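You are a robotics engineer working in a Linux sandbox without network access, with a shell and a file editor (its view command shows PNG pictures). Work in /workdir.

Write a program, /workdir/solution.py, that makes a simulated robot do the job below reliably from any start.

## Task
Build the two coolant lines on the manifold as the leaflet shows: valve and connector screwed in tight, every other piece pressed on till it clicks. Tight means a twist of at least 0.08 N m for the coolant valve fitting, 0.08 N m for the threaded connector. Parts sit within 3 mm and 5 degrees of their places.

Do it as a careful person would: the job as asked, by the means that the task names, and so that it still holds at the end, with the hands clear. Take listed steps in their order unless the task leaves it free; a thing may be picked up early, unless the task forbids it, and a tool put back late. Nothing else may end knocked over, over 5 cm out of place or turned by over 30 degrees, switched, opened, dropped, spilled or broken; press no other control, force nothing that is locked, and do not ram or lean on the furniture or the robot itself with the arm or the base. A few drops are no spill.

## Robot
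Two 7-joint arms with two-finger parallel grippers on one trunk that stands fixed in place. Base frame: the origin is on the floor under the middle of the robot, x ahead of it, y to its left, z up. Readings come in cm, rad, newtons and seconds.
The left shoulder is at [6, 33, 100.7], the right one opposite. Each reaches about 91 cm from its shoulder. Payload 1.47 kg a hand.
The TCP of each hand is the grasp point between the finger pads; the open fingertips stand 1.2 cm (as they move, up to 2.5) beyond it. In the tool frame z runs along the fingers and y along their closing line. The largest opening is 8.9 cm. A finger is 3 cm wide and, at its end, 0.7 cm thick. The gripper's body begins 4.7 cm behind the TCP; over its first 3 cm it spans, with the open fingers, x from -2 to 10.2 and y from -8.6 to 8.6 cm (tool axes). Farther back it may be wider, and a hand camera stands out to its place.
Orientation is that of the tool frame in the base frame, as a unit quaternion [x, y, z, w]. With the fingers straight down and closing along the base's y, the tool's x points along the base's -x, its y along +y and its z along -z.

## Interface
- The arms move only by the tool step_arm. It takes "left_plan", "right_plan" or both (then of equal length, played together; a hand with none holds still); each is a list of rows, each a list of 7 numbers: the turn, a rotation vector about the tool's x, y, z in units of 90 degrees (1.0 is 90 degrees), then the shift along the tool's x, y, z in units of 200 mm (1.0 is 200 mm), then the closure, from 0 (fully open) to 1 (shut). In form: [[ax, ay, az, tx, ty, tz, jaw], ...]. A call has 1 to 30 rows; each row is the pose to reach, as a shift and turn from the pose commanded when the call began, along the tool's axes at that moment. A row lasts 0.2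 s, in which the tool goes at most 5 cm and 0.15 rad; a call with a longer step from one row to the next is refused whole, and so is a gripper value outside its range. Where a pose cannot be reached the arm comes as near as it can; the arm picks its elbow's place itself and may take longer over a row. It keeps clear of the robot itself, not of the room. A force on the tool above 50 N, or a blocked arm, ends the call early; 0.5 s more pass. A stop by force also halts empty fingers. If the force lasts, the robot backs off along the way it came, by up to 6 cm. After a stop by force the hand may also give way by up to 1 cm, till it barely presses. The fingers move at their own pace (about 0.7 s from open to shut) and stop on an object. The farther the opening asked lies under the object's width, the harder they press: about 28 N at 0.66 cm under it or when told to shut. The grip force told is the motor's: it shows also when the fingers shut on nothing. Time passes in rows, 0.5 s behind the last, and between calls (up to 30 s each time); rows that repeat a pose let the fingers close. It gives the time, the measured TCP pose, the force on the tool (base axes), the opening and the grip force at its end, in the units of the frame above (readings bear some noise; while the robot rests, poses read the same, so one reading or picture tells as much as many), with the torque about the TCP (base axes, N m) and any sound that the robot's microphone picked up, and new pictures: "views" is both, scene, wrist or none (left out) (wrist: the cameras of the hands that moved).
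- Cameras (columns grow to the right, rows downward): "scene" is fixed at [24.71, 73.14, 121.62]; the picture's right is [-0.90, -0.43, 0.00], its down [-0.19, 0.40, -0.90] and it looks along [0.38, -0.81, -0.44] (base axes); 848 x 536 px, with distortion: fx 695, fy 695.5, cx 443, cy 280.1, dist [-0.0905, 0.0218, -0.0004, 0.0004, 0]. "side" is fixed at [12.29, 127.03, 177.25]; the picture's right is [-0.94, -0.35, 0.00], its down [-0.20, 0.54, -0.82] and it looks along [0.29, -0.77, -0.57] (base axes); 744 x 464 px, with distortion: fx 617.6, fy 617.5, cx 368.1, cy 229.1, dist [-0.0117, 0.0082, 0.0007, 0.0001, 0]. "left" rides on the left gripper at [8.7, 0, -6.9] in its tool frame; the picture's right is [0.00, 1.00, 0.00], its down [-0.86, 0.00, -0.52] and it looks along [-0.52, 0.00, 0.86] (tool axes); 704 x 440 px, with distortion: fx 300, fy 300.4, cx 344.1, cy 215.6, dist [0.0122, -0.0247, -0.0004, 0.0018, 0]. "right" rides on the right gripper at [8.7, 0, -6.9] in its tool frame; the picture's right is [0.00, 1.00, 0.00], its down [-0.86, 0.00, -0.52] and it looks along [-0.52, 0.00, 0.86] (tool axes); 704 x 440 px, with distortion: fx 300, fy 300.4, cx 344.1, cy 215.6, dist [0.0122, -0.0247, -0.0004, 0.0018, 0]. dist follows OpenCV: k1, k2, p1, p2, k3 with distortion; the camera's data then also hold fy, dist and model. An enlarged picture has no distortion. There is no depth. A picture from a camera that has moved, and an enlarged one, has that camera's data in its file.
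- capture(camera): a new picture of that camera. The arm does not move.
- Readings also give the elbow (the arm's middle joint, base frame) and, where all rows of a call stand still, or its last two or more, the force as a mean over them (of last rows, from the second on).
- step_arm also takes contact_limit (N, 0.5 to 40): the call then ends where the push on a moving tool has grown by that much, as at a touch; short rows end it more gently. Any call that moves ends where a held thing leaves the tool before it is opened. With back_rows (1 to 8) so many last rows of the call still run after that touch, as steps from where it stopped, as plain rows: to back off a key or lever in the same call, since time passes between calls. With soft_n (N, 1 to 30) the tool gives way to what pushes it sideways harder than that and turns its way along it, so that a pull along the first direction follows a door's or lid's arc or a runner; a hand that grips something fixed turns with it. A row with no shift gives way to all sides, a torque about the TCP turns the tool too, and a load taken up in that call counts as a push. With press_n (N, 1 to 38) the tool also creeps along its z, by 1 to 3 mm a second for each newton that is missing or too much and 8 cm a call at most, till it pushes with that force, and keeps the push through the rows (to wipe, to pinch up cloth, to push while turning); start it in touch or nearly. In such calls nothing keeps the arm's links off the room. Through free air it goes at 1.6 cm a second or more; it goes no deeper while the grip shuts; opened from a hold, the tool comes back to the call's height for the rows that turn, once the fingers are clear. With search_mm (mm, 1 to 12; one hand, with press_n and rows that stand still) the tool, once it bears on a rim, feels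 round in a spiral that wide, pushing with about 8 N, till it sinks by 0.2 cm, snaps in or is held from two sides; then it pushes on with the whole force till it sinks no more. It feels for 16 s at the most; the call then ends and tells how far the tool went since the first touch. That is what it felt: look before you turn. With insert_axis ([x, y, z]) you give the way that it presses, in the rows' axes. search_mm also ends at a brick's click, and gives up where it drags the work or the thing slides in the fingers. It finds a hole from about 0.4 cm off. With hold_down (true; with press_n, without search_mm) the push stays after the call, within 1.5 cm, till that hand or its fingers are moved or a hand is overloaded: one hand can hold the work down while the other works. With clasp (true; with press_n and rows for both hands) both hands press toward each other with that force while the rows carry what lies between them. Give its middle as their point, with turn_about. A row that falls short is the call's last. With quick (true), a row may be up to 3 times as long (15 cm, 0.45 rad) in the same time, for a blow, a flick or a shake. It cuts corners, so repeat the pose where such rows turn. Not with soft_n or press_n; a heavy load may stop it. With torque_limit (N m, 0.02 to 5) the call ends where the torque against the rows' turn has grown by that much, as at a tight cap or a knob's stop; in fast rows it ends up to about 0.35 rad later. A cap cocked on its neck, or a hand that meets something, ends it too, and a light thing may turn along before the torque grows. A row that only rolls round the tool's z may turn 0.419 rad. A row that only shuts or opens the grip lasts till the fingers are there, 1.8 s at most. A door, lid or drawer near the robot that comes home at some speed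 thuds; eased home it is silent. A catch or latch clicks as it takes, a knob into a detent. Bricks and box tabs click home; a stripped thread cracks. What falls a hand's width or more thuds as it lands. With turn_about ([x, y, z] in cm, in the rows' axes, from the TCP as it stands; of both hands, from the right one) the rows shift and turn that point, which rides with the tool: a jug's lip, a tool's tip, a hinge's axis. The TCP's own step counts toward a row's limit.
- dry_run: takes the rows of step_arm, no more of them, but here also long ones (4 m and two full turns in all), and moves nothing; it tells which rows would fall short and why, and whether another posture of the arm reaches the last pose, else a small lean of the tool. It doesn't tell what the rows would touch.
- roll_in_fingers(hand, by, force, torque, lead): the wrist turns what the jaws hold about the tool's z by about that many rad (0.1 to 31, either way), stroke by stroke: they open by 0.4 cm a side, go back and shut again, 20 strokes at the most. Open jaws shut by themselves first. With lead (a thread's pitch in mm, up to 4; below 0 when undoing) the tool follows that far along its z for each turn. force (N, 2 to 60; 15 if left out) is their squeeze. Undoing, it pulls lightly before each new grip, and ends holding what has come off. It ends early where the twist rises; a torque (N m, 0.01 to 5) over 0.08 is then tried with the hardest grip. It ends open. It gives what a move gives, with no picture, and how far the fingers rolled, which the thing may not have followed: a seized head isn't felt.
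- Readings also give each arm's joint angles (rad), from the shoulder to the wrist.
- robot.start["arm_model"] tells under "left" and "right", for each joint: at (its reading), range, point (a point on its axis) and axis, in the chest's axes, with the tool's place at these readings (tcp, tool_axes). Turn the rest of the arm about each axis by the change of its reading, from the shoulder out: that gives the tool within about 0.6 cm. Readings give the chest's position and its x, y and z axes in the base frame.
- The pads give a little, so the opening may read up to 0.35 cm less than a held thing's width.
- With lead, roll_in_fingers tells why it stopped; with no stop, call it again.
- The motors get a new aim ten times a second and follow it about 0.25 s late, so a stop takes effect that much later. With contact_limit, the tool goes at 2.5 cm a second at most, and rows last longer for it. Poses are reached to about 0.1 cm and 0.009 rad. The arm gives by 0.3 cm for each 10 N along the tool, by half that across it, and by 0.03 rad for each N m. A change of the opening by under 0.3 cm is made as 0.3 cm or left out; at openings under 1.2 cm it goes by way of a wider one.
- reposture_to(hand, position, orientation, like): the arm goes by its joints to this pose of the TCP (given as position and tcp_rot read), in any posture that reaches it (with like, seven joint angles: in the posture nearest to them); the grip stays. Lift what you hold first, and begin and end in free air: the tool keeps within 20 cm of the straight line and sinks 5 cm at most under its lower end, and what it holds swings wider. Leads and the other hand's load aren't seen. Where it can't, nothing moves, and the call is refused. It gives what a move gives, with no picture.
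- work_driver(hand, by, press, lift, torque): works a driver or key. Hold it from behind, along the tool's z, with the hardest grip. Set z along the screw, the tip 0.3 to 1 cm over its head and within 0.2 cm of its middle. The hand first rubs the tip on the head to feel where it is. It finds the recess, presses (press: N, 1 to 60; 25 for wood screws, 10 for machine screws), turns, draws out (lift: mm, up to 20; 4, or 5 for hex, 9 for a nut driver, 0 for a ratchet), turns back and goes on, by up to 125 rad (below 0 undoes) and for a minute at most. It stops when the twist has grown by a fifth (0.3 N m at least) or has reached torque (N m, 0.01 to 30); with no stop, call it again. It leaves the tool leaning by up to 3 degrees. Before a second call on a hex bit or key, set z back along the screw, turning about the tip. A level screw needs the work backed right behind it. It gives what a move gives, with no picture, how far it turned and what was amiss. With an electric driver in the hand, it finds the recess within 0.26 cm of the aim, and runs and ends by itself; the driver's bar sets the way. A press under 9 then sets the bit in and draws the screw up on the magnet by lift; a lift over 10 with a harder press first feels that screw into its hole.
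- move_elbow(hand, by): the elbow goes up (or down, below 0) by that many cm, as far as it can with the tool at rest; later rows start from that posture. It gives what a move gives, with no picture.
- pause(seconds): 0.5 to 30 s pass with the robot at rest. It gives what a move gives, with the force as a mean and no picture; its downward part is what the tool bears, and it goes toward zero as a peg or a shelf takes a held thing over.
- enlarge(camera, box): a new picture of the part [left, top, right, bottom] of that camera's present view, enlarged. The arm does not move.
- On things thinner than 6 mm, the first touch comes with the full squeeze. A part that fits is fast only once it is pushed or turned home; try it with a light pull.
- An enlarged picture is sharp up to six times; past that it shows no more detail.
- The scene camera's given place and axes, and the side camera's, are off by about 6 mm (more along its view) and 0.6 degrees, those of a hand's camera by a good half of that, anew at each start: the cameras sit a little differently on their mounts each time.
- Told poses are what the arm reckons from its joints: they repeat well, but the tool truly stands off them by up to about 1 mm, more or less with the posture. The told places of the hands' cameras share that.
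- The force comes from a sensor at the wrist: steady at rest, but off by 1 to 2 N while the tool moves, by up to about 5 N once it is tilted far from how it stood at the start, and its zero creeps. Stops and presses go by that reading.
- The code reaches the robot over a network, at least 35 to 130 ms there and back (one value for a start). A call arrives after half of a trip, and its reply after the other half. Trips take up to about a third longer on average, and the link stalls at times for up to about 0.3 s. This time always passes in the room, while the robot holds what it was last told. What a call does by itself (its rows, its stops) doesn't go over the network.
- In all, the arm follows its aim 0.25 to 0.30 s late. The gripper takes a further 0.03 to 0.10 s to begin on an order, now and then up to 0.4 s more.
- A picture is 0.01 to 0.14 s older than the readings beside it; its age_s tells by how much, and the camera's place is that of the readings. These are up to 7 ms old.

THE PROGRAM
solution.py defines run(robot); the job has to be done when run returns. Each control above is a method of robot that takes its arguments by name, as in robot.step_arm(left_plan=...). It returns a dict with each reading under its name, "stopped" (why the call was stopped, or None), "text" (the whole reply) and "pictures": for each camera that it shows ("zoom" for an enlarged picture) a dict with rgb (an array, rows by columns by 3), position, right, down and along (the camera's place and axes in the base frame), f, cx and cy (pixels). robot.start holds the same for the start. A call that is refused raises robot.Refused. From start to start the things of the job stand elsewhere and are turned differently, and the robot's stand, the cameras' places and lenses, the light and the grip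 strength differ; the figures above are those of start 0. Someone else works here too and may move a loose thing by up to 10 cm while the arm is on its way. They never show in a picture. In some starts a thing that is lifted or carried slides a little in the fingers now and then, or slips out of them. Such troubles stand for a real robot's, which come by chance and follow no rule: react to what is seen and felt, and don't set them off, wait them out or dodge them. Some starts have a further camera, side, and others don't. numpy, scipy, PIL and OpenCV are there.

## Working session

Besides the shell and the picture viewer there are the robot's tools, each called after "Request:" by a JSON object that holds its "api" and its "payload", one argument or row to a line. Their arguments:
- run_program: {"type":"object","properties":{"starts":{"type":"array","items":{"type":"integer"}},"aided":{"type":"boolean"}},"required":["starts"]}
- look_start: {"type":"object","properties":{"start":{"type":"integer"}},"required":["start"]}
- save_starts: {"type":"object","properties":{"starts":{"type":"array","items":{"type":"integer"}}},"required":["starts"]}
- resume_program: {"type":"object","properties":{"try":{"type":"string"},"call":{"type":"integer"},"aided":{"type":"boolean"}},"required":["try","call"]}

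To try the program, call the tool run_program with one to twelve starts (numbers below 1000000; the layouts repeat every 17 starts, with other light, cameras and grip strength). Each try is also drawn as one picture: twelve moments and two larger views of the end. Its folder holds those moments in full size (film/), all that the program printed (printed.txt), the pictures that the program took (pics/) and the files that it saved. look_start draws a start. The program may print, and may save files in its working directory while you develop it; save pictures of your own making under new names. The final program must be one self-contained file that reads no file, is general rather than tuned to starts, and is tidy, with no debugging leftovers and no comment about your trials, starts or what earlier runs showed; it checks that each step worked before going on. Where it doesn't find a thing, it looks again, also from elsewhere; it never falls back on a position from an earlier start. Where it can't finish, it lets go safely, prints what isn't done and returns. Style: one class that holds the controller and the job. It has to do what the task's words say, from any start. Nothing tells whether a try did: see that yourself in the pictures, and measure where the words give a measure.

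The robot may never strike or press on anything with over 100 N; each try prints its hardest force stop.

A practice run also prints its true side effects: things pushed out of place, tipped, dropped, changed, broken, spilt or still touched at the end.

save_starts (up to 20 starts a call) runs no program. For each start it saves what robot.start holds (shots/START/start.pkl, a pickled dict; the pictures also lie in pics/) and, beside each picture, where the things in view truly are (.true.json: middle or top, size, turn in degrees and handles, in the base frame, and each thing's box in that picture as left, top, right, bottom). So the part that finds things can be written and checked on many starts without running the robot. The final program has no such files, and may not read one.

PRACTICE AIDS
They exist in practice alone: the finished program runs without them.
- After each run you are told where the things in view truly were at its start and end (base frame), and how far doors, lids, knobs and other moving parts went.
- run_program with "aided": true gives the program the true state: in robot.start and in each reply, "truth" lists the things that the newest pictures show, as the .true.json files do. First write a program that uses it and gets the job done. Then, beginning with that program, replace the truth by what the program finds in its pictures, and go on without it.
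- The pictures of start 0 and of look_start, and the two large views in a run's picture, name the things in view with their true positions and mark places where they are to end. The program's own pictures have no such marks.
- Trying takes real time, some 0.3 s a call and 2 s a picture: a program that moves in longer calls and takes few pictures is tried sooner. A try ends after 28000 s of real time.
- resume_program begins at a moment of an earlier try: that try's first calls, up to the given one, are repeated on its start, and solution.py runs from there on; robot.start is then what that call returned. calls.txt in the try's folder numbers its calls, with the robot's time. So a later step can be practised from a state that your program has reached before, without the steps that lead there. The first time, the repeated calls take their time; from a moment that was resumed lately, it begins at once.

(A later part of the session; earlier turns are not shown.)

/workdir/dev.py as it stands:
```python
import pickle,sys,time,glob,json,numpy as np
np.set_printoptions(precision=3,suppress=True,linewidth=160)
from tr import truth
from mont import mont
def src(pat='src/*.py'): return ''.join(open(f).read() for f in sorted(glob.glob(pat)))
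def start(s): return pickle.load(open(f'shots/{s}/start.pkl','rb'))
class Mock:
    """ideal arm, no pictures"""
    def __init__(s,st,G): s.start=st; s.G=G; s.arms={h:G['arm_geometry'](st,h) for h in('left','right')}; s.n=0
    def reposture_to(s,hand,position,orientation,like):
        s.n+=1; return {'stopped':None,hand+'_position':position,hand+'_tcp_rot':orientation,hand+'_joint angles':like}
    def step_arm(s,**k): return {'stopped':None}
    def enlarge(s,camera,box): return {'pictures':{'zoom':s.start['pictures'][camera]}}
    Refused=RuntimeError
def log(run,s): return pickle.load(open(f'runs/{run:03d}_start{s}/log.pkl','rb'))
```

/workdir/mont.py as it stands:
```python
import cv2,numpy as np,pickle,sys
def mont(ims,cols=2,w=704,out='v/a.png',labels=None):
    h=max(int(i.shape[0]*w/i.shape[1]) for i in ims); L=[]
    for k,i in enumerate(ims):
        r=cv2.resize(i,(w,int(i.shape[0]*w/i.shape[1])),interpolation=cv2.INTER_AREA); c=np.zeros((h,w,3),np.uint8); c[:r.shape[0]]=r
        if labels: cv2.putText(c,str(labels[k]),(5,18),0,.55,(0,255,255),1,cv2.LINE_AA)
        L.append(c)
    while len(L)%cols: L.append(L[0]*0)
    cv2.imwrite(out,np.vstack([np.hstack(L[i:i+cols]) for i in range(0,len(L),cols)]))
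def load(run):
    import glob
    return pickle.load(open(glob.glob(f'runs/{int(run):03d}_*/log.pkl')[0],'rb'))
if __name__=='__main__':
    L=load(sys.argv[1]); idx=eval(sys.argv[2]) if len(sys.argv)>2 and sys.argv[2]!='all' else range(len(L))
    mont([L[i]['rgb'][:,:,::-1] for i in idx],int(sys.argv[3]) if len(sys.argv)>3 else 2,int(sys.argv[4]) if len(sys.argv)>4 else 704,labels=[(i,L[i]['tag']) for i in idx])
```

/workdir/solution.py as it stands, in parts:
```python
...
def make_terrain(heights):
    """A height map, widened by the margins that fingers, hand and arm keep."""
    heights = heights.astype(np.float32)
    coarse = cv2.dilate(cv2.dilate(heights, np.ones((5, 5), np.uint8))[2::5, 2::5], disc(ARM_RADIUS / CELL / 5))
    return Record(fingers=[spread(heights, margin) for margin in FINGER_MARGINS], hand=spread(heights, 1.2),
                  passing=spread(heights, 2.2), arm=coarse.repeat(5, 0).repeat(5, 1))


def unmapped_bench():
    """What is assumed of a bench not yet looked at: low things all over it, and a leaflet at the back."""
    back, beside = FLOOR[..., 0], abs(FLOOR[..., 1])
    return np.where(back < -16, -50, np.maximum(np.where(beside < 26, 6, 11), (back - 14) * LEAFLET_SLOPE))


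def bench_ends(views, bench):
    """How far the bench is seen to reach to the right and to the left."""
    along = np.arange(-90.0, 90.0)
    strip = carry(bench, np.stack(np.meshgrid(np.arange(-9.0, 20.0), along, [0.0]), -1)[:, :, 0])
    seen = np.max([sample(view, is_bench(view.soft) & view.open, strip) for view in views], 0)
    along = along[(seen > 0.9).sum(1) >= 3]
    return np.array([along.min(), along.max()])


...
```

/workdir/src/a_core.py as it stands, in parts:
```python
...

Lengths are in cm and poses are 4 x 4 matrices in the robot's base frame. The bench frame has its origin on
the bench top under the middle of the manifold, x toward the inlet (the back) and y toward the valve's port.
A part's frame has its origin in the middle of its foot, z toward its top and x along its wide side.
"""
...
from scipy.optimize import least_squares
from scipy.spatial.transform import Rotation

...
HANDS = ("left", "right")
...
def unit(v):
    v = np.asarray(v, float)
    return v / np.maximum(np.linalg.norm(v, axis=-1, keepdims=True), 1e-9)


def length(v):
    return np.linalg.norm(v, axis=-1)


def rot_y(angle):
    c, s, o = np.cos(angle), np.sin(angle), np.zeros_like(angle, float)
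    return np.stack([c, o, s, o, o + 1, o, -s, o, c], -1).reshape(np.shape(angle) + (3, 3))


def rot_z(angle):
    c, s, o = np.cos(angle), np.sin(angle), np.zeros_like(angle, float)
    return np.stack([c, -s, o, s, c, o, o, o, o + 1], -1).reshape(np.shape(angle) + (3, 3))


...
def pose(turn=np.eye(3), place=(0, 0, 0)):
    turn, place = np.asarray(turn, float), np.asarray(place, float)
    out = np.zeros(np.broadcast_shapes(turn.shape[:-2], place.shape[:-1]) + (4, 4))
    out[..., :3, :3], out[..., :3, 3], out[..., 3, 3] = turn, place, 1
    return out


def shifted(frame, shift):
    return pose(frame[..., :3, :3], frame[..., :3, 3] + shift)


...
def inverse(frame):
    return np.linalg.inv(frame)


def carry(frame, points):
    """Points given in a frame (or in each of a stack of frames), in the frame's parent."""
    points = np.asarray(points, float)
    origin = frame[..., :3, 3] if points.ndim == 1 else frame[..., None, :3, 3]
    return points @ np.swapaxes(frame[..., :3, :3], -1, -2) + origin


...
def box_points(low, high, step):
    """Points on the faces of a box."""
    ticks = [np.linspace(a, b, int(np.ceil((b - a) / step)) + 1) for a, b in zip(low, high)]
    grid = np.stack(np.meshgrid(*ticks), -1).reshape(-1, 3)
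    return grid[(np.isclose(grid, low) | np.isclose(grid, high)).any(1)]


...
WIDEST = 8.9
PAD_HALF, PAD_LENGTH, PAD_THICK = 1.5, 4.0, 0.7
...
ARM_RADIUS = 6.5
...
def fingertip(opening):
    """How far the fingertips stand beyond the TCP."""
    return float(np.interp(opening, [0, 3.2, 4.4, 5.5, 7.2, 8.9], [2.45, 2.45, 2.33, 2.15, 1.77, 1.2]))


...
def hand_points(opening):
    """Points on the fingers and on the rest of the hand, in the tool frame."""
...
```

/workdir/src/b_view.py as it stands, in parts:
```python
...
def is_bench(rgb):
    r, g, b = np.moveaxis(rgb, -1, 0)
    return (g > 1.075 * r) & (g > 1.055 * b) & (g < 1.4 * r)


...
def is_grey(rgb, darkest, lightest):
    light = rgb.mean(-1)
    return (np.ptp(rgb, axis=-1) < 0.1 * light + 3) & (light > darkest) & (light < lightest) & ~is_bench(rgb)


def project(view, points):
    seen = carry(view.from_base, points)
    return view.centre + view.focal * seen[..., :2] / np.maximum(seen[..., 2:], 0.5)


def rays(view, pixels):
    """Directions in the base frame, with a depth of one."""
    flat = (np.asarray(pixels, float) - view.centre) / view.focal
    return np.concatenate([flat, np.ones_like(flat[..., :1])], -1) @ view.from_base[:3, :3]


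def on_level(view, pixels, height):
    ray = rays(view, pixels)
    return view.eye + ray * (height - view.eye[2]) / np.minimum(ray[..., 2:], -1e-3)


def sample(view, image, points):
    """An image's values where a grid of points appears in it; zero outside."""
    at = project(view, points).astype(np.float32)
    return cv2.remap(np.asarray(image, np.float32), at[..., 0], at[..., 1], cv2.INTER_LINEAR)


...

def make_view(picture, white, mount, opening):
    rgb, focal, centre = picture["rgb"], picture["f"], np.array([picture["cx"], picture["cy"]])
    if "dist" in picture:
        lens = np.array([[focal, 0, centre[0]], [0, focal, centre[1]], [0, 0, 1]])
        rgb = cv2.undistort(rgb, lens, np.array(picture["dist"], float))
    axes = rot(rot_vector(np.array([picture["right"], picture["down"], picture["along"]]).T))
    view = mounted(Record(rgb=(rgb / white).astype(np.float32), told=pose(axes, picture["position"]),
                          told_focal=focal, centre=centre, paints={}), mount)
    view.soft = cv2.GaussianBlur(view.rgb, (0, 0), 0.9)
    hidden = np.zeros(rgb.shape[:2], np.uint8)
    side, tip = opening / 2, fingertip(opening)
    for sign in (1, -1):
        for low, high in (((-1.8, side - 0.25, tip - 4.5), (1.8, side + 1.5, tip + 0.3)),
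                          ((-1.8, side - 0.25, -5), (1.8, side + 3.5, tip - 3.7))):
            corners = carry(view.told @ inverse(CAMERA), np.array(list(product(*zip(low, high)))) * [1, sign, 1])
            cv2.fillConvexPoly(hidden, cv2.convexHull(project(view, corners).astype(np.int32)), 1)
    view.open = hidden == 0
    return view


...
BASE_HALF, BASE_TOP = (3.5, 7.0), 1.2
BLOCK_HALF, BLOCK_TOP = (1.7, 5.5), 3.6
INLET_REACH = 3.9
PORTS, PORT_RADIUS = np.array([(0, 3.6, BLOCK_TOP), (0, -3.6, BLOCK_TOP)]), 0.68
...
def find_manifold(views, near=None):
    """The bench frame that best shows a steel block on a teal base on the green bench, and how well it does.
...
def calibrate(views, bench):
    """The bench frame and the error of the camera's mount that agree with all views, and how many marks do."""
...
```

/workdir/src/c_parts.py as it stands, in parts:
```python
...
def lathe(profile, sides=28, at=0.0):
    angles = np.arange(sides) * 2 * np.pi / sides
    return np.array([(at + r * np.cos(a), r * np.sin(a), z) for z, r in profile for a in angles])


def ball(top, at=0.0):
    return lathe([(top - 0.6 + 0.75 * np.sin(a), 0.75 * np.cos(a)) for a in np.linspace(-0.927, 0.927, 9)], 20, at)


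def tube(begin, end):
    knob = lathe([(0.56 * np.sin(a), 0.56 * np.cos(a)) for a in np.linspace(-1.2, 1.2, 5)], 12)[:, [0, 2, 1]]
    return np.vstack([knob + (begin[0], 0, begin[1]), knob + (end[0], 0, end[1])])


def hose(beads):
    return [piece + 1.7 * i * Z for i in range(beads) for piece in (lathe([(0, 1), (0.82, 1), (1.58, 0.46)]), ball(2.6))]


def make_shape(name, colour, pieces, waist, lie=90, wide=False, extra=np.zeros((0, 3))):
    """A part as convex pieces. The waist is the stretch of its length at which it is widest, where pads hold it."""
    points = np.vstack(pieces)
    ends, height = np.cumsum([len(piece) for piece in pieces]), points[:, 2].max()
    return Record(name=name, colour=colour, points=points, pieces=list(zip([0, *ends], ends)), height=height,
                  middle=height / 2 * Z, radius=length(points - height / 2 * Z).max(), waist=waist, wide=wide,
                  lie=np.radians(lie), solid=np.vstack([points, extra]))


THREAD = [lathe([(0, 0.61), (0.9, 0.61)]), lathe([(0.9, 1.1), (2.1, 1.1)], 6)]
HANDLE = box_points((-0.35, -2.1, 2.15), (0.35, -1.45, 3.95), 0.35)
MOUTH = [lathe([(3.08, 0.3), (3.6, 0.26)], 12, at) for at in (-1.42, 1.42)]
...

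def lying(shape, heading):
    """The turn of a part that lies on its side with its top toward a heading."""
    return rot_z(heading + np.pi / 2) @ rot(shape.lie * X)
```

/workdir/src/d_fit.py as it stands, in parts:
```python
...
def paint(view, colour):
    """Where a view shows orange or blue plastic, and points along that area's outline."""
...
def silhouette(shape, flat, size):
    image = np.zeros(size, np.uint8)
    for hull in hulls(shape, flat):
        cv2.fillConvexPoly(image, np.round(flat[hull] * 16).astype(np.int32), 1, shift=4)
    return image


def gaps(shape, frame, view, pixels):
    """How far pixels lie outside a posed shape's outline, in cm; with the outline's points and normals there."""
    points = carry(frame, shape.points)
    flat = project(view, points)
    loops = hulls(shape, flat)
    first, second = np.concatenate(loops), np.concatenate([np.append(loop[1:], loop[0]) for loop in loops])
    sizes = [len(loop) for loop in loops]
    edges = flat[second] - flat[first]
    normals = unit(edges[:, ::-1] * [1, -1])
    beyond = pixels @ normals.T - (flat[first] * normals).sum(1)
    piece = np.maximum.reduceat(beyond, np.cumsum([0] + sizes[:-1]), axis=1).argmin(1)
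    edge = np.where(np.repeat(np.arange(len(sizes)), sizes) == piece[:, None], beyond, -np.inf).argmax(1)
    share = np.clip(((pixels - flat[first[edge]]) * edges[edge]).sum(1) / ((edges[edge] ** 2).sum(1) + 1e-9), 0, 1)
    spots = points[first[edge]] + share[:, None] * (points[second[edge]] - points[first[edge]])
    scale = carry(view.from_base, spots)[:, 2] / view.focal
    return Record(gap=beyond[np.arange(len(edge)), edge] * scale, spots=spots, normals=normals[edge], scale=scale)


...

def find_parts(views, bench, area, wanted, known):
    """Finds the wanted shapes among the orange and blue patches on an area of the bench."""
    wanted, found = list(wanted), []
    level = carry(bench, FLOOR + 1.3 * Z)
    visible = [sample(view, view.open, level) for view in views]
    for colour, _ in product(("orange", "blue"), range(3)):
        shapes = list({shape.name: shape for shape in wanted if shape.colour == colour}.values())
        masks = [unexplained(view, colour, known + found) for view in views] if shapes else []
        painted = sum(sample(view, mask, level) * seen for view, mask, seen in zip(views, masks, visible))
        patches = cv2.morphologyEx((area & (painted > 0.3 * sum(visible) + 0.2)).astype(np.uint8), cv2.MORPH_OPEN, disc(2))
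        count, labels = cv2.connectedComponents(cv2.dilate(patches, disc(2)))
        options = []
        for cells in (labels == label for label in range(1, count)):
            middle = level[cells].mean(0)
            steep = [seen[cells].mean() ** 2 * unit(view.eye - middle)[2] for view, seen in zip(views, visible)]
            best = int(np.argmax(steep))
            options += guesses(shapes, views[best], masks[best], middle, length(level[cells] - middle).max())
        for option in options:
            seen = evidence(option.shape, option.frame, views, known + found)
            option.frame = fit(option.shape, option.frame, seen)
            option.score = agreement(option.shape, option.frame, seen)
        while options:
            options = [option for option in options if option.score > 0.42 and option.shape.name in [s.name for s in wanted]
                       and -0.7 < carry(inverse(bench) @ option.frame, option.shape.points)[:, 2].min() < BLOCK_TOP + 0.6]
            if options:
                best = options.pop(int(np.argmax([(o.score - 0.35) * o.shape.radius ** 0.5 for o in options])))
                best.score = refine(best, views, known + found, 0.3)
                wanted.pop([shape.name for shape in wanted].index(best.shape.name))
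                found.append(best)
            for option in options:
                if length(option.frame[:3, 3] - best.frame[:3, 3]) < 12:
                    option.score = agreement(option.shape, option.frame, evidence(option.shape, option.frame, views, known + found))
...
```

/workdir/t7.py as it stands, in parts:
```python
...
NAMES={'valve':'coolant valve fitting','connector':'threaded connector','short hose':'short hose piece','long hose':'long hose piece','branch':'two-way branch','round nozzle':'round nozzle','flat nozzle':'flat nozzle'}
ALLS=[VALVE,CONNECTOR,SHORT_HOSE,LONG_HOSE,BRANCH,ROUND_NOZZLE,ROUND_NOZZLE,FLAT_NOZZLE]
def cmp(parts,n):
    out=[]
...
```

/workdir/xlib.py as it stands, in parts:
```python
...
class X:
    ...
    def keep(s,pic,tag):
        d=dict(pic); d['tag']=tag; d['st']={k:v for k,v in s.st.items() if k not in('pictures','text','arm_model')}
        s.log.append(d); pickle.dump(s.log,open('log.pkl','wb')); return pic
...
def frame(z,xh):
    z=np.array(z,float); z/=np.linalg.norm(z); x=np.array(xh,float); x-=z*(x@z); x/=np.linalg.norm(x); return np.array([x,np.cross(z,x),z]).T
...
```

```bash
cd /workdir && cp -r src src_old && python - <<'E'
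import re
def sub(f,a,b,n=1):
    s=open(f).read(); assert a in s,(f,a); open(f,'w').write(s.replace(a,b) if n==0 else s.replace(a,b,n))
sub('src/a_core.py','''Lengths are in cm and poses are 4 x 4 matrices in the robot's base frame. The bench frame has its origin on
the bench top under the middle of the manifold, x toward the inlet (the back) and y toward the valve's port.
''','''Lengths are in cm and poses are 4 x 4 matrices. Once the manifold is found, things are placed in the bench frame:
its origin is on the bench top under the manifold's middle, x points to the inlet (the back), y to the valve's port.
''')
for f in ('b_view','d_fit'): sub(f'src/{f}.py','from_base','to_camera',0)
sub('src/b_view.py','"""Directions in the base frame, with a depth of one."""','"""The directions in which pixels look, with a depth of one."""')
sub('src/b_view.py','def make_view(picture, white, mount, opening):','def make_view(picture, white, mount, opening, bench):')
sub('src/b_view.py','told=pose(axes, picture["position"]),','told=inverse(bench) @ pose(axes, picture["position"]),')
sub('src/d_fit.py','def find_parts(views, bench, area, wanted, known):','def find_parts(views, area, wanted, known):')
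sub('src/d_fit.py','level = carry(bench, FLOOR + 1.3 * Z)\n    visible = [sample(view, view.open, level) for view in views]','level = FLOOR + 1.3 * Z\n    visible = [flattened(view, view.open, 1.3) for view in views]')
sub('src/d_fit.py','sum(sample(view, mask, level) * seen','sum(flattened(view, mask, 1.3) * seen')
sub('src/d_fit.py','carry(inverse(bench) @ option.frame, option.shape.points)','carry(option.frame, option.shape.points)')
sub('src/c_parts.py','HANDLE = box_points((-0.35, -2.1, 2.15), (0.35, -1.45, 3.95), 0.35)','HANDLE = box_points((-0.35, -2.1, 2.4), (0.35, -1.45, 4.3), 0.35)')
E
cat > src/e_map.py <<'E'
# ---------------------------------------------------------------- the height map of the bench

CELL = 0.2
CORNER = np.array([-30.0, -56.0])
FLOOR = np.stack(np.meshgrid(np.arange(-30, 40, CELL), np.arange(-56, 56, CELL), [0.0], indexing="ij"), -1)[:, :, 0]
BACK, BESIDE = FLOOR[..., 0], abs(FLOOR[..., 1])
FINGER_MARGINS = (0.0, 0.2, 0.4, 0.7)
LEAFLET_SLOPE = 2.7
BOARD_TOP, TALLEST, VOID = 1.0, 10.5, -50.0
MANIFOLD_BOXES = (((-BASE_HALF[0], -BASE_HALF[1], 0), (*BASE_HALF, BASE_TOP)),
                  ((-BLOCK_HALF[0], -BLOCK_HALF[1], 0), (*BLOCK_HALF, BLOCK_TOP)),
                  ((0, -0.9, 0), (INLET_REACH, 0.9, BLOCK_TOP)))


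def disc(radius):
    ticks = np.arange(-int(radius + 0.01), int(radius + 0.01) + 1)
    return (np.hypot(*np.meshgrid(ticks, ticks)) <= radius + 0.3).astype(np.uint8)


def spread(heights, radius):
    return cv2.dilate(heights.astype(np.float32), disc(radius / CELL))


def cells_of(points):
    cells = np.clip(((points[..., :2] - CORNER) / CELL + 0.5).astype(int), 0, np.array(BACK.shape) - 1)
    return cells[..., 0], cells[..., 1]


def headroom(heights, points):
    """The least height of each set of points over a map."""
    return (points[..., 2] - heights[cells_of(points)]).min(-1)


def flattened(view, image, level):
    """An image as it falls on a level plane, in the cells of the map."""
    cells = np.array([[0, CELL, CORNER[0]], [CELL, 0, CORNER[1]], [0, 0, level], [0, 0, 1]])
    lens = np.array([[view.focal, 0, view.centre[0]], [0, view.focal, view.centre[1]], [0, 0, 1]])
    return cv2.warpPerspective(image.astype(np.float32), lens @ view.to_camera[:3] @ cells, BACK.shape[::-1],
                               flags=cv2.INTER_LINEAR | cv2.WARP_INVERSE_MAP)


def share_of(views, masks, level):
    """For each cell, the share of the views that see it in which it falls on their mask."""
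    return (sum(flattened(view, mask & view.open, level) for view, mask in zip(views, masks))
            / (sum(flattened(view, view.open, level) for view in views) + 0.05))


def patches_of(mask):
    count, labels = cv2.connectedComponents(mask.astype(np.uint8))
    return [labels == label for label in range(1, count)]


def opened(mask, radius):
    return cv2.morphologyEx(mask.astype(np.uint8), cv2.MORPH_OPEN, disc(radius / CELL)) > 0


def bench_ends(views, bench):
    """How far the bench is seen to reach to the right and to the left."""
    along = np.arange(-90.0, 90.0)
    strip = carry(bench, np.stack(np.meshgrid(np.arange(-9.0, 20.0), along, [0.0]), -1)[:, :, 0])
    seen = np.max([sample(view, is_bench(view.soft) & view.open, strip) for view in views], 0)
    along = along[(seen > 0.9).sum(1) >= 3]
    return np.array([along.min(), along.max()])


def unmapped_bench():
    """What is assumed of a bench not yet looked at: low things all over it, and a leaflet at the back."""
    return np.where(BACK < -16, VOID, np.maximum(np.where(BESIDE < 26, 6, TALLEST), (BACK - 14) * LEAFLET_SLOPE))


def find_boards(views, area):
    """The cells that flat dark boards cover."""
    dark = share_of(views, [is_grey(view.soft, 30, 95) for view in views], BOARD_TOP) > 0.7
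    boards = np.zeros(BACK.shape, np.uint8)
    for patch in patches_of(opened(dark & area, 0.6)):
        box = cv2.minAreaRect(np.argwhere(patch)[:, ::-1].astype(np.float32))
        if patch.sum() * CELL ** 2 > 60 and patch.sum() > 0.6 * np.prod(box[1]):
            corners = cv2.boxPoints((box[0], np.add(box[1], 1), box[2]))
            cv2.fillConvexPoly(boards, np.round(corners * 16).astype(np.int32), 1, shift=4)
    return boards > 0


def carve(views, base, boards):
    """For each cell, the lowest level at which some view sees past it to the bench, a board or the manifold."""
    floors, plastic = [], []
    for view in views:
        rows, columns = np.indices(view.open.shape)
        on_board = spread(boards, 0.4)[cells_of(on_level(view, np.stack([columns, rows], -1), BOARD_TOP))] > 0
        floor = (is_bench(view.soft) | on_board & is_grey(view.soft, 25, 95)).astype(np.uint8)
        floor = cv2.morphologyEx(cv2.morphologyEx(floor, cv2.MORPH_OPEN, disc(2)), cv2.MORPH_CLOSE, disc(2))
        for low, high in MANIFOLD_BOXES:
            corners = carry(view.to_camera, box_points(np.subtract(low, 0.25), np.add(high, 0.25), 20))
            if corners[:, 2].min() > 3:
                cv2.fillConvexPoly(floor, cv2.convexHull((view.centre + view.focal * corners[:, :2] / corners[:, 2:]).astype(np.int32)), 1)
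        floors.append(floor & view.open)
        plastic.append(cv2.dilate(paint(view, "orange").mask + paint(view, "blue").mask, disc(4)) > 0.5)
    heights = np.full(BACK.shape, TALLEST, np.float32)
    for level in np.concatenate([np.arange(10, 3, -0.7), np.arange(3, -0.1, -0.25)]):
        past = np.max([flattened(view, floor, level) for view, floor in zip(views, floors)], 0) > 0.5
        heights[past | (share_of(views, plastic, level) > 0.45)] = level
    return np.maximum(base, cv2.morphologyEx(np.where(heights > base + 0.3, heights, 0), cv2.MORPH_OPEN, disc(2)))


def cut_to_labels(views, heights, area):
    """Lowers the boxes in a map to the level at which the views agree on their white labels."""
    white = [is_grey(cv2.dilate(view.soft, disc(2)), 150, 500) for view in views]
    levels = np.arange(2.5, 8, 0.5)
    shares = np.array([share_of(views, white, level) for level in levels])
    for patch in patches_of(opened(area & (heights > 3), 2.5)):
        best = np.argmax((shares[:, patch] ** 4).sum(1) / (shares[:, patch].sum(1) + 1))
        box = spread(opened(patch & (shares[best] > 0.8), 1.0), 5.0) > 0
        heights = np.where(box, np.minimum(heights, levels[best] + 0.4), heights)
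    return heights


def map_ground(views):
    """The height of all that stands on the bench besides the parts, and the area in which parts may lie."""
    bare = np.max([flattened(view, is_bench(view.soft) & view.open, 0) for view in views], 0) > 0.5
    bare = opened(bare, 0.6)
    front = BACK[np.argmax((bare & (BESIDE < 30)).sum(1) * CELL > 20), 0]
    reach = np.where(bare & (BACK < 20), BACK, 12).max(0, keepdims=True).astype(np.float32)
    foot = cv2.erode(cv2.morphologyEx(reach, cv2.MORPH_CLOSE, np.ones((1, 45))), np.ones((1, 15)))
    area = (BACK > front) & (BACK < foot)
    boards = find_boards(views, area)
    base = boards * BOARD_TOP
    for low, high in MANIFOLD_BOXES:
        base[((FLOOR[..., :2] > np.subtract(low[:2], 0.05)) & (FLOOR[..., :2] < np.add(high[:2], 0.05))).all(-1)] = high[2]
    heights = cut_to_labels(views, carve(views, base, boards), area)
    heights = np.where(BACK > foot, np.maximum(base, 1 + (BACK - foot) * LEAFLET_SLOPE), heights)
    heights = np.where(BACK < front + 0.5, np.where(BACK < front - 0.5, VOID, base), heights)
    return heights.astype(np.float32), (BACK > front - 2) & (BACK < foot + 1) & (BESIDE < 48)


def with_parts(ground, parts):
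    heights = ground.astype(np.float32)
    for part in parts:
        points = carry(part.frame, part.shape.solid)
        np.maximum.at(heights, cells_of(points), points[:, 2])
    return heights


def make_terrain(heights):
    """A height map, widened by the margins that fingers, hand and arm keep."""
    coarse = cv2.dilate(spread(heights, 0.5)[2::5, 2::5], disc(ARM_RADIUS / CELL / 5))
    return Record(fingers=[spread(heights, margin) for margin in FINGER_MARGINS], hand=spread(heights, 1.2),
                  passing=spread(heights, 2.2), arm=coarse.repeat(5, 0).repeat(5, 1))


E
cat > t9.py <<'E'
from dev import *
exec(src('src/[a-e]*.py'))
def load(run,n,tag='half'):
    D=log(run,n); M={}; B={}
    for h in HANDS:
        V=[make_view(p,D['white'][h],np.zeros(7),p['w'],pose()) for p in D['log'] if p['hand']==h and p['tag']=='cal']
        if V: B[h],M[h],k=calibrate(V,find_manifold(V,D['bench'])[0])
    return [make_view(p,D['white'][p['hand']],M[p['hand']],p['w'],B[p['hand']]) for p in D['log'] if p['tag']==tag]
def hshow(H):
    im=cv2.applyColorMap((np.sqrt(np.clip(H,0,12)/12)*255).astype(np.uint8),cv2.COLORMAP_TURBO); im[H<0]=0
    return im[70:280][::-1,::-1]
if __name__=='__main__':
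  ims=[]
  for n in (0,6,10,11):
    V=load(20,n); t=time.time(); H,A=map_ground(V); print(time.time()-t,np.unique(H[(BACK<10)&(FLOOR[...,1]<-36)&(FLOOR[...,1]>-42)]))
    ims.append(hshow(H))
  mont(ims,2,800)
E
python t9.py
```

```text
2.884773015975952 [-50.     0.     1.     1.75   2.     2.25   2.5    2.75   3.     3.7    4.4    5.1    5.8    6.5    7.2   10.5 ]
3.5932235717773438 [-50.     0.     1.25  10.5 ]
2.9096832275390625 [-50.     0.     0.5    0.75   1.     1.25   1.5    1.75   2.     2.25   2.5    2.75   3.     3.7    4.4   10.5 ]
2.9845540523529053 [-50.     0.     0.5    0.75   1.     1.25   1.5    1.75   2.     2.25   2.5    2.75   3.     3.7    4.4    5.1    5.8   10.5 ]
```

View /workdir/v/a.png

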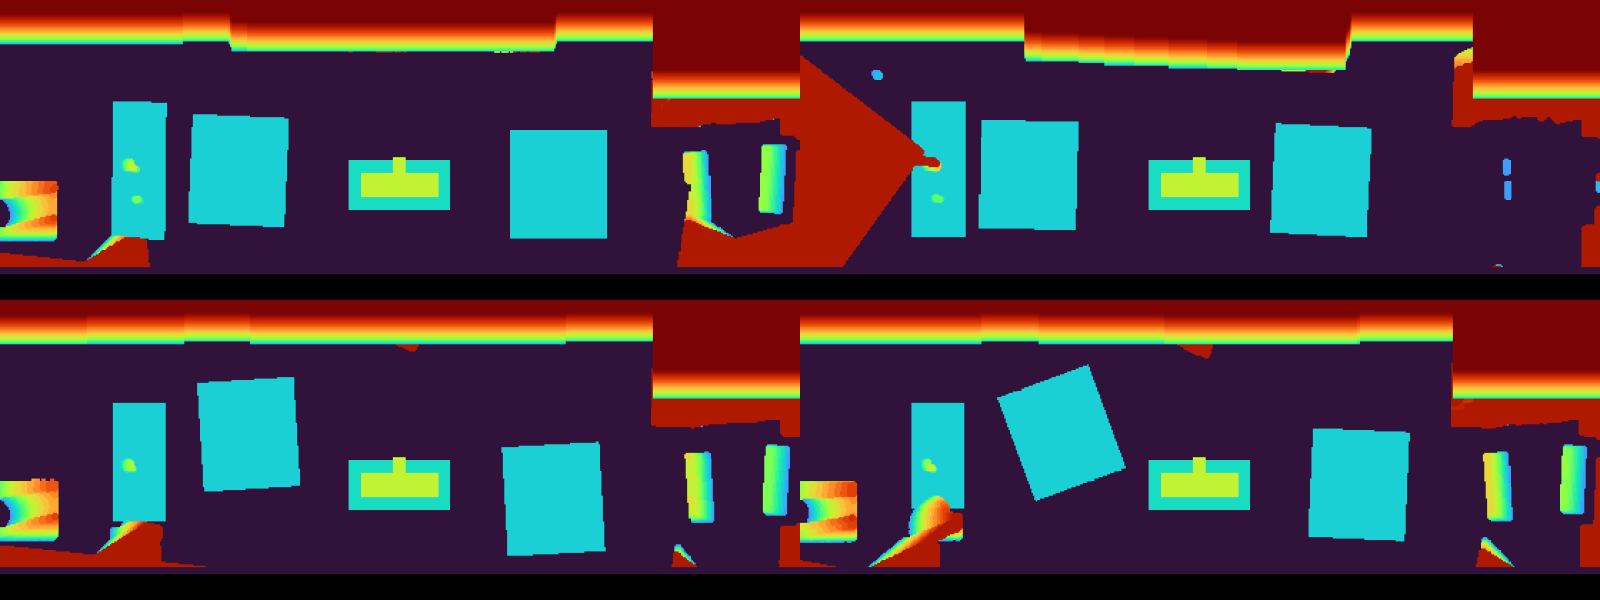

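```bash
cd /workdir && python - <<'E'
s=open('src/e_map.py').read()
a=s.index('def carve('); b=s.index('def cut_to_labels')
s=s[:a]+'''def covered(view, parts):
    """The pixels that parts cover in a view."""
    image = np.zeros(view.open.shape, np.uint8)
    for part in parts:
        points = carry(part.frame, part.shape.points)
        if carry(view.to_camera, points)[:, 2].min() > 3:
            image |= silhouette(part.shape, project(view, points), image.shape)
            if part.shape is VALVE:
                handle = project(view, carry(part.frame, HANDLE))
                cv2.fillConvexPoly(image, cv2.convexHull(handle.astype(np.int32)), 1)
    return image


def carve(views, base, boards, parts):
    """For each cell, the level above which the views see past it to the bench, a board or the manifold."""
    floors = []
    for view in views:
        pixels = np.stack(np.indices(view.open.shape)[::-1], -1)
        on_board = spread(boards, 0.4)[cells_of(on_level(view, pixels, BOARD_TOP))] > 0
        floor = (is_bench(view.soft) | on_board & is_grey(view.soft, 28, 95)).astype(np.uint8)
        floor = cv2.morphologyEx(cv2.morphologyEx(floor, cv2.MORPH_OPEN, disc(2)), cv2.MORPH_CLOSE, disc(2))
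        for low, high in MANIFOLD_BOXES:
            corners = box_points(np.subtract(low, 0.25), np.add(high, 0.25), 20)
            if carry(view.to_camera, corners)[:, 2].min() > 3:
                cv2.fillConvexPoly(floor, cv2.convexHull(project(view, corners).astype(np.int32)), 1)
        floors.append(floor & view.open)
    plastic = [cv2.dilate(covered(view, parts), disc(6)) for view in views]
    heights, below = np.zeros(BACK.shape, np.float32), 0.0
    for level in [*np.arange(0.25, 3.1, 0.25), *np.arange(3.5, TALLEST + 0.1, 0.7)]:
        past = np.max([flattened(view, floor, below) for view, floor in zip(views, floors)], 0) > 0.5
        heights[~past & (share_of(views, plastic, below) < 0.45) & (below < np.maximum(heights, base + 0.8) + 0.8)] = level
        below = level
    return np.maximum(base, cv2.morphologyEx(np.where(heights > base + 0.3, heights, 0), cv2.MORPH_OPEN, disc(1)))


'''+s[b:]
a=s.index('def map_ground('); b=s.index('def with_parts')
s=s[:a]+'''def free_depth(views):
    """Where the bench's front edge lies and, all along the bench, where the things at its back begin."""
    bare = opened(np.max([flattened(view, is_bench(view.soft) & view.open, 0) for view in views], 0) > 0.5, 0.6)
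    front = BACK[np.argmax((bare & (BESIDE < 30)).sum(1) * CELL > 20), 0]
    reach = np.where(bare & (BACK < 20), BACK, 12).max(0, keepdims=True).astype(np.float32)
    return front, cv2.erode(cv2.morphologyEx(reach, cv2.MORPH_CLOSE, np.ones((1, 45))), np.ones((1, 15)))


def map_ground(views, front, back, parts):
    """The heights of the bare bench, boards and manifold, and of all that stands there besides the parts."""
    area = (BACK > front) & (BACK < back)
    boards = find_boards(views, area)
    base = boards * BOARD_TOP
    for low, high in MANIFOLD_BOXES:
        base[((FLOOR[..., :2] > np.subtract(low[:2], 0.05)) & (FLOOR[..., :2] < np.add(high[:2], 0.05))).all(-1)] = high[2]
    heights = cut_to_labels(views, carve(views, base, boards, parts), area)
    heights = np.where(BACK > back - 0.3, np.maximum(base, 1 + (BACK - back) * LEAFLET_SLOPE), heights)
    heights = np.where(BACK < front + 0.7, np.where(BACK < front - 0.5, VOID, base), heights)
    return heights.astype(np.float32)


'''+s[b:]
open('src/e_map.py','w').write(s)
s=open('t9.py').read()
s=s.replace("t=time.time(); H,A=map_ground(V);","f,b=free_depth(V); P=find_parts(V,(BACK>f-2)&(BACK<b+1)&(BESIDE<48),ALLS,[]); t=time.time(); H=map_ground(V,f,b,P); print(f,len(P));").replace("def load","ALLS=[VALVE,CONNECTOR,SHORT_HOSE,LONG_HOSE,BRANCH,ROUND_NOZZLE,ROUND_NOZZLE,FLAT_NOZZLE]\ndef load")
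open('t9.py','w').write(s)
E
python t9.py
```

```text
-12.000000000000064 8
2.825754404067993 [-50.     0.     0.5    0.75   1.     1.25   2.     2.25   2.5    2.75   3.5    4.2    4.9    5.6    5.9    6.3    7.     7.7    8.4    9.1    9.8   10.5 ]
-12.000000000000064 8
2.9483642578125 [-50.     0.     0.5    0.75   1.25   1.5    2.     2.25   2.75   3.     3.5    4.2    4.9    5.6    6.3    7.     7.7    7.9    8.4    9.1    9.8   10.5 ]
-12.000000000000064 8
3.273627758026123 [-50.     0.     0.5    0.75   1.     1.25   1.5    1.75   2.     2.25   2.5    2.75   3.     3.5    4.2    4.9    5.6    6.3    7.     7.7    7.9   10.5 ]
-12.000000000000064 8
2.863239288330078 [-50.     0.     0.5    0.75   1.     1.25   1.5    1.75   2.     2.25   2.5    2.75   3.     3.5    4.2    4.9    5.4   10.5 ]
```

View /workdir/v/a.png

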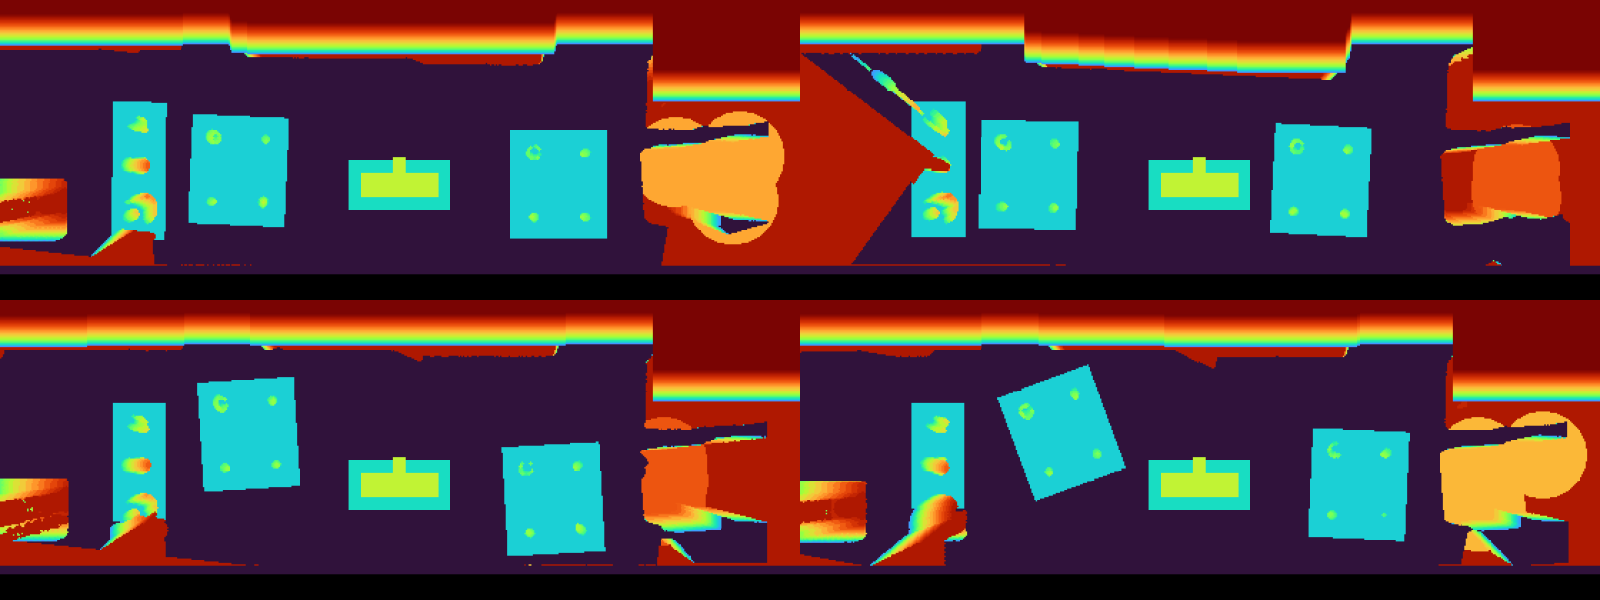

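```bash
cd /workdir && python - <<'E'
def sub(f,a,b):
    s=open(f).read(); assert a in s,(f,a); open(f,'w').write(s.replace(a,b,1))
f='src/e_map.py'
sub(f,'''        floor = (is_bench(view.soft) | on_board & is_grey(view.soft, 28, 95)).astype(np.uint8)
''','''        light = np.minimum(view.soft.mean(-1), 255)
        even = abs(light / (cv2.medianBlur(light.astype(np.uint8), 31) + 1.0) - 1) < 0.15
        floor = (is_bench(view.soft) | on_board & even & is_grey(view.soft, 28, 95)).astype(np.uint8)
''')
sub(f,'''    heights, below = np.zeros(BACK.shape, np.float32), 0.0
    for level in [*np.arange(0.25, 3.1, 0.25), *np.arange(3.5, TALLEST + 0.1, 0.7)]:
        past = np.max([flattened(view, floor, below) for view, floor in zip(views, floors)], 0) > 0.5
        heights[~past & (share_of(views, plastic, below) < 0.45) & (below < np.maximum(heights, base + 0.8) + 0.8)] = level
        below = level
    return np.maximum(base, cv2.morphologyEx(np.where(heights > base + 0.3, heights, 0), cv2.MORPH_OPEN, disc(1)))
''','''    heights, below = base.copy(), 0.0
    for level in [*np.arange(0.25, 3.1, 0.25), *np.arange(3.5, TALLEST + 0.1, 0.7)]:
        past = np.max([flattened(view, floor, below) for view, floor in zip(views, floors)], 0) > 0.5
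        borne = below <= heights + 0.8 * (heights > 0)
        heights[borne & ~past & (share_of(views, plastic, below) < 0.45) & (level > base)] = level
        below = level
    things = np.where(heights > base + 0.3, heights, 0).astype(np.float32)
    return np.maximum(base, cv2.morphologyEx(things, cv2.MORPH_OPEN, disc(1)))
''')
sub(f,'''        points = carry(part.frame, part.shape.solid)
        np.maximum.at(heights, cells_of(points), points[:, 2])
    return heights
''','''        points = carry(part.frame, part.shape.skin)
        np.maximum.at(heights, cells_of(points), points[:, 2])
    return heights
''')
f='src/c_parts.py'
s=open(f).read()
a=s.index('def make_shape'); b=s.index('def lying')
s=s[:a]+'''def skin_of(piece):
    """Points a finger's margin apart all over a convex piece."""
    corners = piece[ConvexHull(piece).simplices]
    shares = np.array([(i, j, 12 - i - j) for i in range(13) for j in range(13 - i)]) / 12
    points = (shares @ corners).reshape(-1, 3)
    return points[np.unique(np.round(points / 0.14), axis=0, return_index=True)[1]]


def make_shape(name, colour, pieces, waist, lie=90, wide=False, extra=(), nips=()):
    """A part as convex pieces.

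    The waist lists the heights at which it is widest, where pads hold it for fitting. Nips are lesser places to
    take it by, as a point and a width along x. Lie is how far it is tipped when it lies on its side.
    """
    points = np.vstack(pieces)
    ends, height = np.cumsum([len(piece) for piece in pieces]), points[:, 2].max()
    return Record(name=name, colour=colour, points=points, pieces=list(zip([0, *ends], ends)), height=height,
                  middle=height / 2 * Z, radius=length(points - height / 2 * Z).max(), waist=np.outer(waist, Z),
                  wide=wide, lie=np.radians(lie), nips=nips, skin=np.vstack([skin_of(piece) for piece in [*pieces, *extra]]))


THREAD = [lathe([(0, 0.61), (0.9, 0.61)]), lathe([(0.9, 1.1), (2.1, 1.1)], 6)]
HANDLE = box_points((-0.35, -2.1, 2.4), (0.35, -1.45, 4.3), 0.35)
MOUTH = [lathe([(3.08, 0.3), (3.6, 0.26)], 12, at) for at in (-1.42, 1.42)]
FORK = [piece for s in (1, -1)
        for piece in (tube((0, 1.54), (1.88 * s, 2.28)), tube((2 * s, 2.47), (2 * s, 3.3)), ball(4.5, 2 * s))]
BEAD_WAISTS = (1.7 * np.arange(4)[:, None] + [0.1, 0.4, 0.7]).ravel()
VALVE = make_shape("valve", "orange", THREAD + [lathe([(2.1, 0.92), (2.38, 1.1), (3.67, 1.1), (4.24, 0.59)]), ball(5.4)],
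                   (2.5, 2.8, 3.1, 3.4, 3.65), extra=[HANDLE], nips=[((0, 0, 1.5), 2.2)])
CONNECTOR = make_shape("connector", "orange", THREAD + [lathe([(2.1, 0.59), (2.6, 0.59)]), ball(3.6)],
                       (1.0, 1.25, 1.5, 1.75, 2.0), nips=[((0, 0, 3.0), 1.5)])
SHORT_HOSE = make_shape("short hose", "blue", hose(2), BEAD_WAISTS[:6], nips=[((0, 0, 3.7), 1.5)])
LONG_HOSE = make_shape("long hose", "blue", hose(4), BEAD_WAISTS)
BRANCH = make_shape("branch", "orange", [lathe([(0, 1), (0.9, 1), (1.5, 0.62)])] + FORK, (3.9,), 95, True,
                    nips=[((0, 0, 0.45), 2.0), ((2, 0, 3.9), 1.5), ((-2, 0, 3.9), 1.5)])
ROUND_NOZZLE = make_shape("round nozzle", "orange", [lathe([(0, 1), (0.8, 1), (3.2, 0.36)])], (0.1, 0.3, 0.5, 0.7), 106)
FLAT_NOZZLE = make_shape("flat nozzle", "orange",
                         [lathe([(0, 1.02), (0.86, 0.99)]), np.vstack([lathe([(0.86, 0.93)]), *MOUTH])],
                         (3.1, 3.3, 3.5), 105, True, nips=[((0, 0, 0.4), 2.05)])

SOCKET_DEPTH, THREAD_DEPTH, LEAD_IN, SEATED = 0.9, 0.9, 0.5, 0.15
THREAD_PITCH_MM = 1.4


def leaflet_steps():
    """The parts in the leaflet's order, each with its finished pose and the step whose part carries it."""
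    steps = []
    for shape, under, offset in ((VALVE, None, PORTS[0]), (CONNECTOR, None, PORTS[1]), (SHORT_HOSE, 1, 0 * Y),
                                 (BRANCH, 2, 0 * Y), (ROUND_NOZZLE, 3, -2 * Y), (ROUND_NOZZLE, 3, 2 * Y),
                                 (LONG_HOSE, 0, 0 * Y), (FLAT_NOZZLE, 6, 0 * Y)):
        below = None if under is None else steps[under]
        foot = offset + (below.frame[:3, 3] + (below.shape.height - SOCKET_DEPTH) * Z if below else -THREAD_DEPTH * Z)
        steps.append(Record(shape=shape, frame=pose(rot_z(-np.pi / 2), foot), below=below, done=False))
    return steps


'''+s[b:]
open(f,'w').write(s)
sub('src/a_core.py','from scipy.spatial.transform','from scipy.spatial import ConvexHull\nfrom scipy.spatial.transform')
E
cat > src/f_grasp.py <<'E'
# ---------------------------------------------------------------- ways to hold a part

PLAY, TIP_GAP = 0.35, 0.15
TILTS = np.radians([0, 10, -10, 20, -20, 30, -30, 42, -42, 55, -55])


@lru_cache(maxsize=None)
def finger_sweep(width):
    """Points on the outside of the room that the fingers need to close on this width, in the tool frame."""
    inner, tip = width / 2, fingertip(width)
    outer = inner + PLAY + PAD_THICK
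    pad = box_points((-PAD_HALF, inner, tip - PAD_LENGTH), (PAD_HALF, outer, tip), 0.55)
    pad = pad[(abs(pad[:, 0]) == PAD_HALF) | (pad[:, 2] == tip) | (pad[:, 1] == outer) & (pad[:, 2] > tip - 1.2)]
    backing = box_points((-0.9, outer + 0.55, tip - PAD_LENGTH), (0.9, outer + 0.55, tip - 0.9), 0.65)
    return np.vstack([pad, backing, pad * [1, -1, 1], backing * [1, -1, 1]])


def closing_lines(part, for_fitting):
    """Lines along which the fingers may close on a part, each with the width and where the pads may touch."""
    shape, turn = part.shape, part.frame[:3, :3]
    level = np.arctan2(-turn[2, 0], turn[2, 1])
    around = [X] if shape.wide else rot_z(level + np.radians(np.arange(0, 180, 15))) @ X
    lines = []
    for line in around:
        low, high = (shape.skin @ line).min(), (shape.skin @ line).max()
        lines.append(Record(line=line, width=high - low, spots=shape.waist + line * (low + high) / 2, whole=True))
    if not for_fitting:
        for line, (point, width) in product(around, shape.nips):
            lines.append(Record(line=line, width=width, spots=np.array([point], float), whole=False))
        if shape is not BRANCH:
            lines.append(Record(line=Z, width=shape.height, spots=shape.middle[None], whole=True))
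    return [entry for entry in lines if abs(turn[2] @ entry.line) < 0.55]


def pinches_along(part, entry, terrain):
    """Tool poses that close along one line with the fingers as deep as the terrain lets them go, and their merit."""
    line, spots = part.frame[:3, :3] @ entry.line, carry(part.frame, entry.spots)
    down = unit(line * line[2] - Z)
    level = np.cross(line, down)
    width = round(entry.width, 1)
    tip, sweep = fingertip(width), finger_sweep(width)
    turns = np.concatenate([np.stack([level, line, down], -1) @ rot_y(TILTS) @ rot_z(flip) for flip in (0.0, np.pi)])
    reach = np.ptp(spots @ level) / 2 + 1.3
    slides = np.linspace(-reach, reach, 2 * int(reach / 0.3) + 1)[:, None, None] * level
    tools = pose(turns, spots.mean(0) + slides - (tip - 1.3) * turns[:, :, 2]).reshape(-1, 4, 4)
    points = carry(tools, sweep)
    for _ in range(1 if abs(line[2]) < 0.02 else 3):
        rise = np.clip(TIP_GAP - headroom(terrain.fingers[1], points), 0, 3)[:, None] * down / down[2]
        tools, points = shifted(tools, rise), points + rise[:, None]
    touch = carry(inverse(tools), spots)
    depths = np.minimum(PAD_HALF - abs(touch[..., 0]), PAD_LENGTH / 2 - abs(touch[..., 2] - tip + PAD_LENGTH / 2))
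    keep = (depths.max(1) > (0.08 if part.shape is FLAT_NOZZLE else 0.28)) & (headroom(terrain.fingers[1], points) > 0.1)
    tools, points, depths = tools[keep], points[keep], depths[keep]
    keep = headroom(terrain.hand, carry(tools, hand_points(round(width + 1, 1))[1])) > 0.6
    own = carry(inverse(tools) @ part.frame, part.shape.skin[::7])
    keep &= own[..., 2].min(1) > -4
    if not entry.whole:
        beside = abs(own[..., 1]) - width / 2
        keep &= ~((abs(own[..., 0]) < PAD_HALF + 0.15) & (own[..., 2] < tip + 0.1) & (beside > 0.08) & (beside < 1.8)).any(1)
    tools, points, depths = tools[keep], points[keep], depths[keep]
    spare = sum(extra * (headroom(terrain.fingers[i], points) > 0.05) for i, extra in ((2, 0.2), (3, 0.3)))
    heights = np.where(depths > 0.12, entry.spots[:, 2], np.nan)
    span = np.nan_to_num(np.fmax.reduce(heights, 1) - np.fmin.reduce(heights, 1))
    merit = 2.5 * np.minimum(depths.max(1), 0.7) + 0.4 * np.minimum(span, 1.8) + 1.4 * spare - 1.2 * abs(line[2])
    return [Record(tool=tool, width=entry.width, opening=min(WIDEST, entry.width + 2 * PLAY + room), down=down,
                   depth=depth, merit=value + 0.4 * (tool[:3, 2] @ down - 1))
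            for tool, room, depth, value in zip(tools, spare, depths.max(1), merit)]


def pinches(part, terrain, for_fitting):
    return [pinch for entry in closing_lines(part, for_fitting) for pinch in pinches_along(part, entry, terrain)]


def upright_tools(step, held, width, terrain):
    """Tool poses that put a held part (its pose in the tool frame) on its place, each with its room to spare."""
    turns = np.radians([0, 180] if step.shape.wide else np.arange(0, 360, 15))
    foot = step.frame if step.below else shifted(step.frame, (THREAD_DEPTH - LEAD_IN) * Z)
    tools = foot @ pose(rot_z(turns)) @ inverse(held)
    tools = tools[tools[:, 0, 2] > -0.1]
    fingers = carry(tools, finger_sweep(round(width, 1)))
    body = headroom(terrain.hand, carry(tools, hand_points(round(width + 1, 1))[1]))
    clear = (headroom(terrain.fingers[0], fingers) > 0.3) & (body > 0.6) & (fingers[..., 2].min(1) > foot[2, 3] - 0.4)
    spare = np.minimum(body, 2) / 4 + 0.5 * np.clip(headroom(terrain.fingers[0], fingers), 0, 0.8)
    return list(zip(tools[clear], spare[clear]))


def free_spots(heights, shape):
    """Level places on the bench or a board with room all round for a part and the fingers, the roomiest first."""
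    spots = []
    for level in (0.0, BOARD_TOP):
        room = cv2.distanceTransform((abs(heights - level) < 0.1).astype(np.uint8), cv2.DIST_L2, 5) * CELL
        merit = (np.minimum(room - shape.radius, 3) + 0.4 * np.minimum(length(FLOOR * [1, 0.8, 0]), 14)
                 - 0.3 * np.maximum(0, abs(BACK - 2) - 6) - 0.2 * np.maximum(0, BESIDE - 20))
        merit[room < max(0.75 * shape.radius, 2.3)] = -np.inf
        for _ in range(6):
            cell = np.unravel_index(merit.argmax(), merit.shape)
            if np.isfinite(merit[cell]):
                spots.append((merit[cell], FLOOR[cell] + level * Z))
            merit[length(FLOOR - FLOOR[cell]) < 4] = -np.inf
    return [spot for _, spot in sorted(spots, key=lambda entry: -entry[0])]


def laid_down(shape, spot, heading, held):
    """The pose of a held part lying at a spot, rolled so that the tool points down as far as it can."""
    turns = lying(shape, heading) @ rot_z(np.radians([0, 180] if shape.wide else np.arange(0, 360, 5)))
    turn = turns[(turns @ held[:3, :3].T)[:, 2, 2].argmin()]
    middle = spot - ((shape.skin - shape.middle) @ turn[2]).min() * Z
    return pose(turn, middle - turn @ shape.middle)


E
sed -i 's/shape.solid/shape.skin/g' t7.py; python t9.py
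```

```text
-12.000000000000064 8
2.9846224784851074 [-50.     0.     0.5    0.75   1.     1.25   2.     2.25   2.5    2.75   3.5    4.2    4.9    5.6    5.9    6.3    7.     7.7    8.4    9.1    9.8   10.5 ]
-12.000000000000064 8
4.25029993057251 [-50.     0.     0.5    0.75   1.25   1.5    2.     2.25   2.75   3.     3.5    4.2    4.9    5.6    6.3    7.     7.7    7.9    8.4    9.1    9.8   10.5 ]
-12.000000000000064 8
2.7805609703063965 [-50.     0.     0.5    0.75   1.     1.25   1.5    1.75   2.     2.25   2.5    2.75   3.     3.5    4.2    4.9    5.6    6.3    7.     7.7    7.9    9.8
  10.5 ]
-12.000000000000064 8
3.137971878051758 [-50.     0.     0.5    0.75   1.     1.25   1.5    1.75   2.     2.25   2.5    2.75   3.     3.5    4.2    4.9    5.6    6.3    7.     7.7    7.9    8.4
   9.1    9.8   10.5 ]
```

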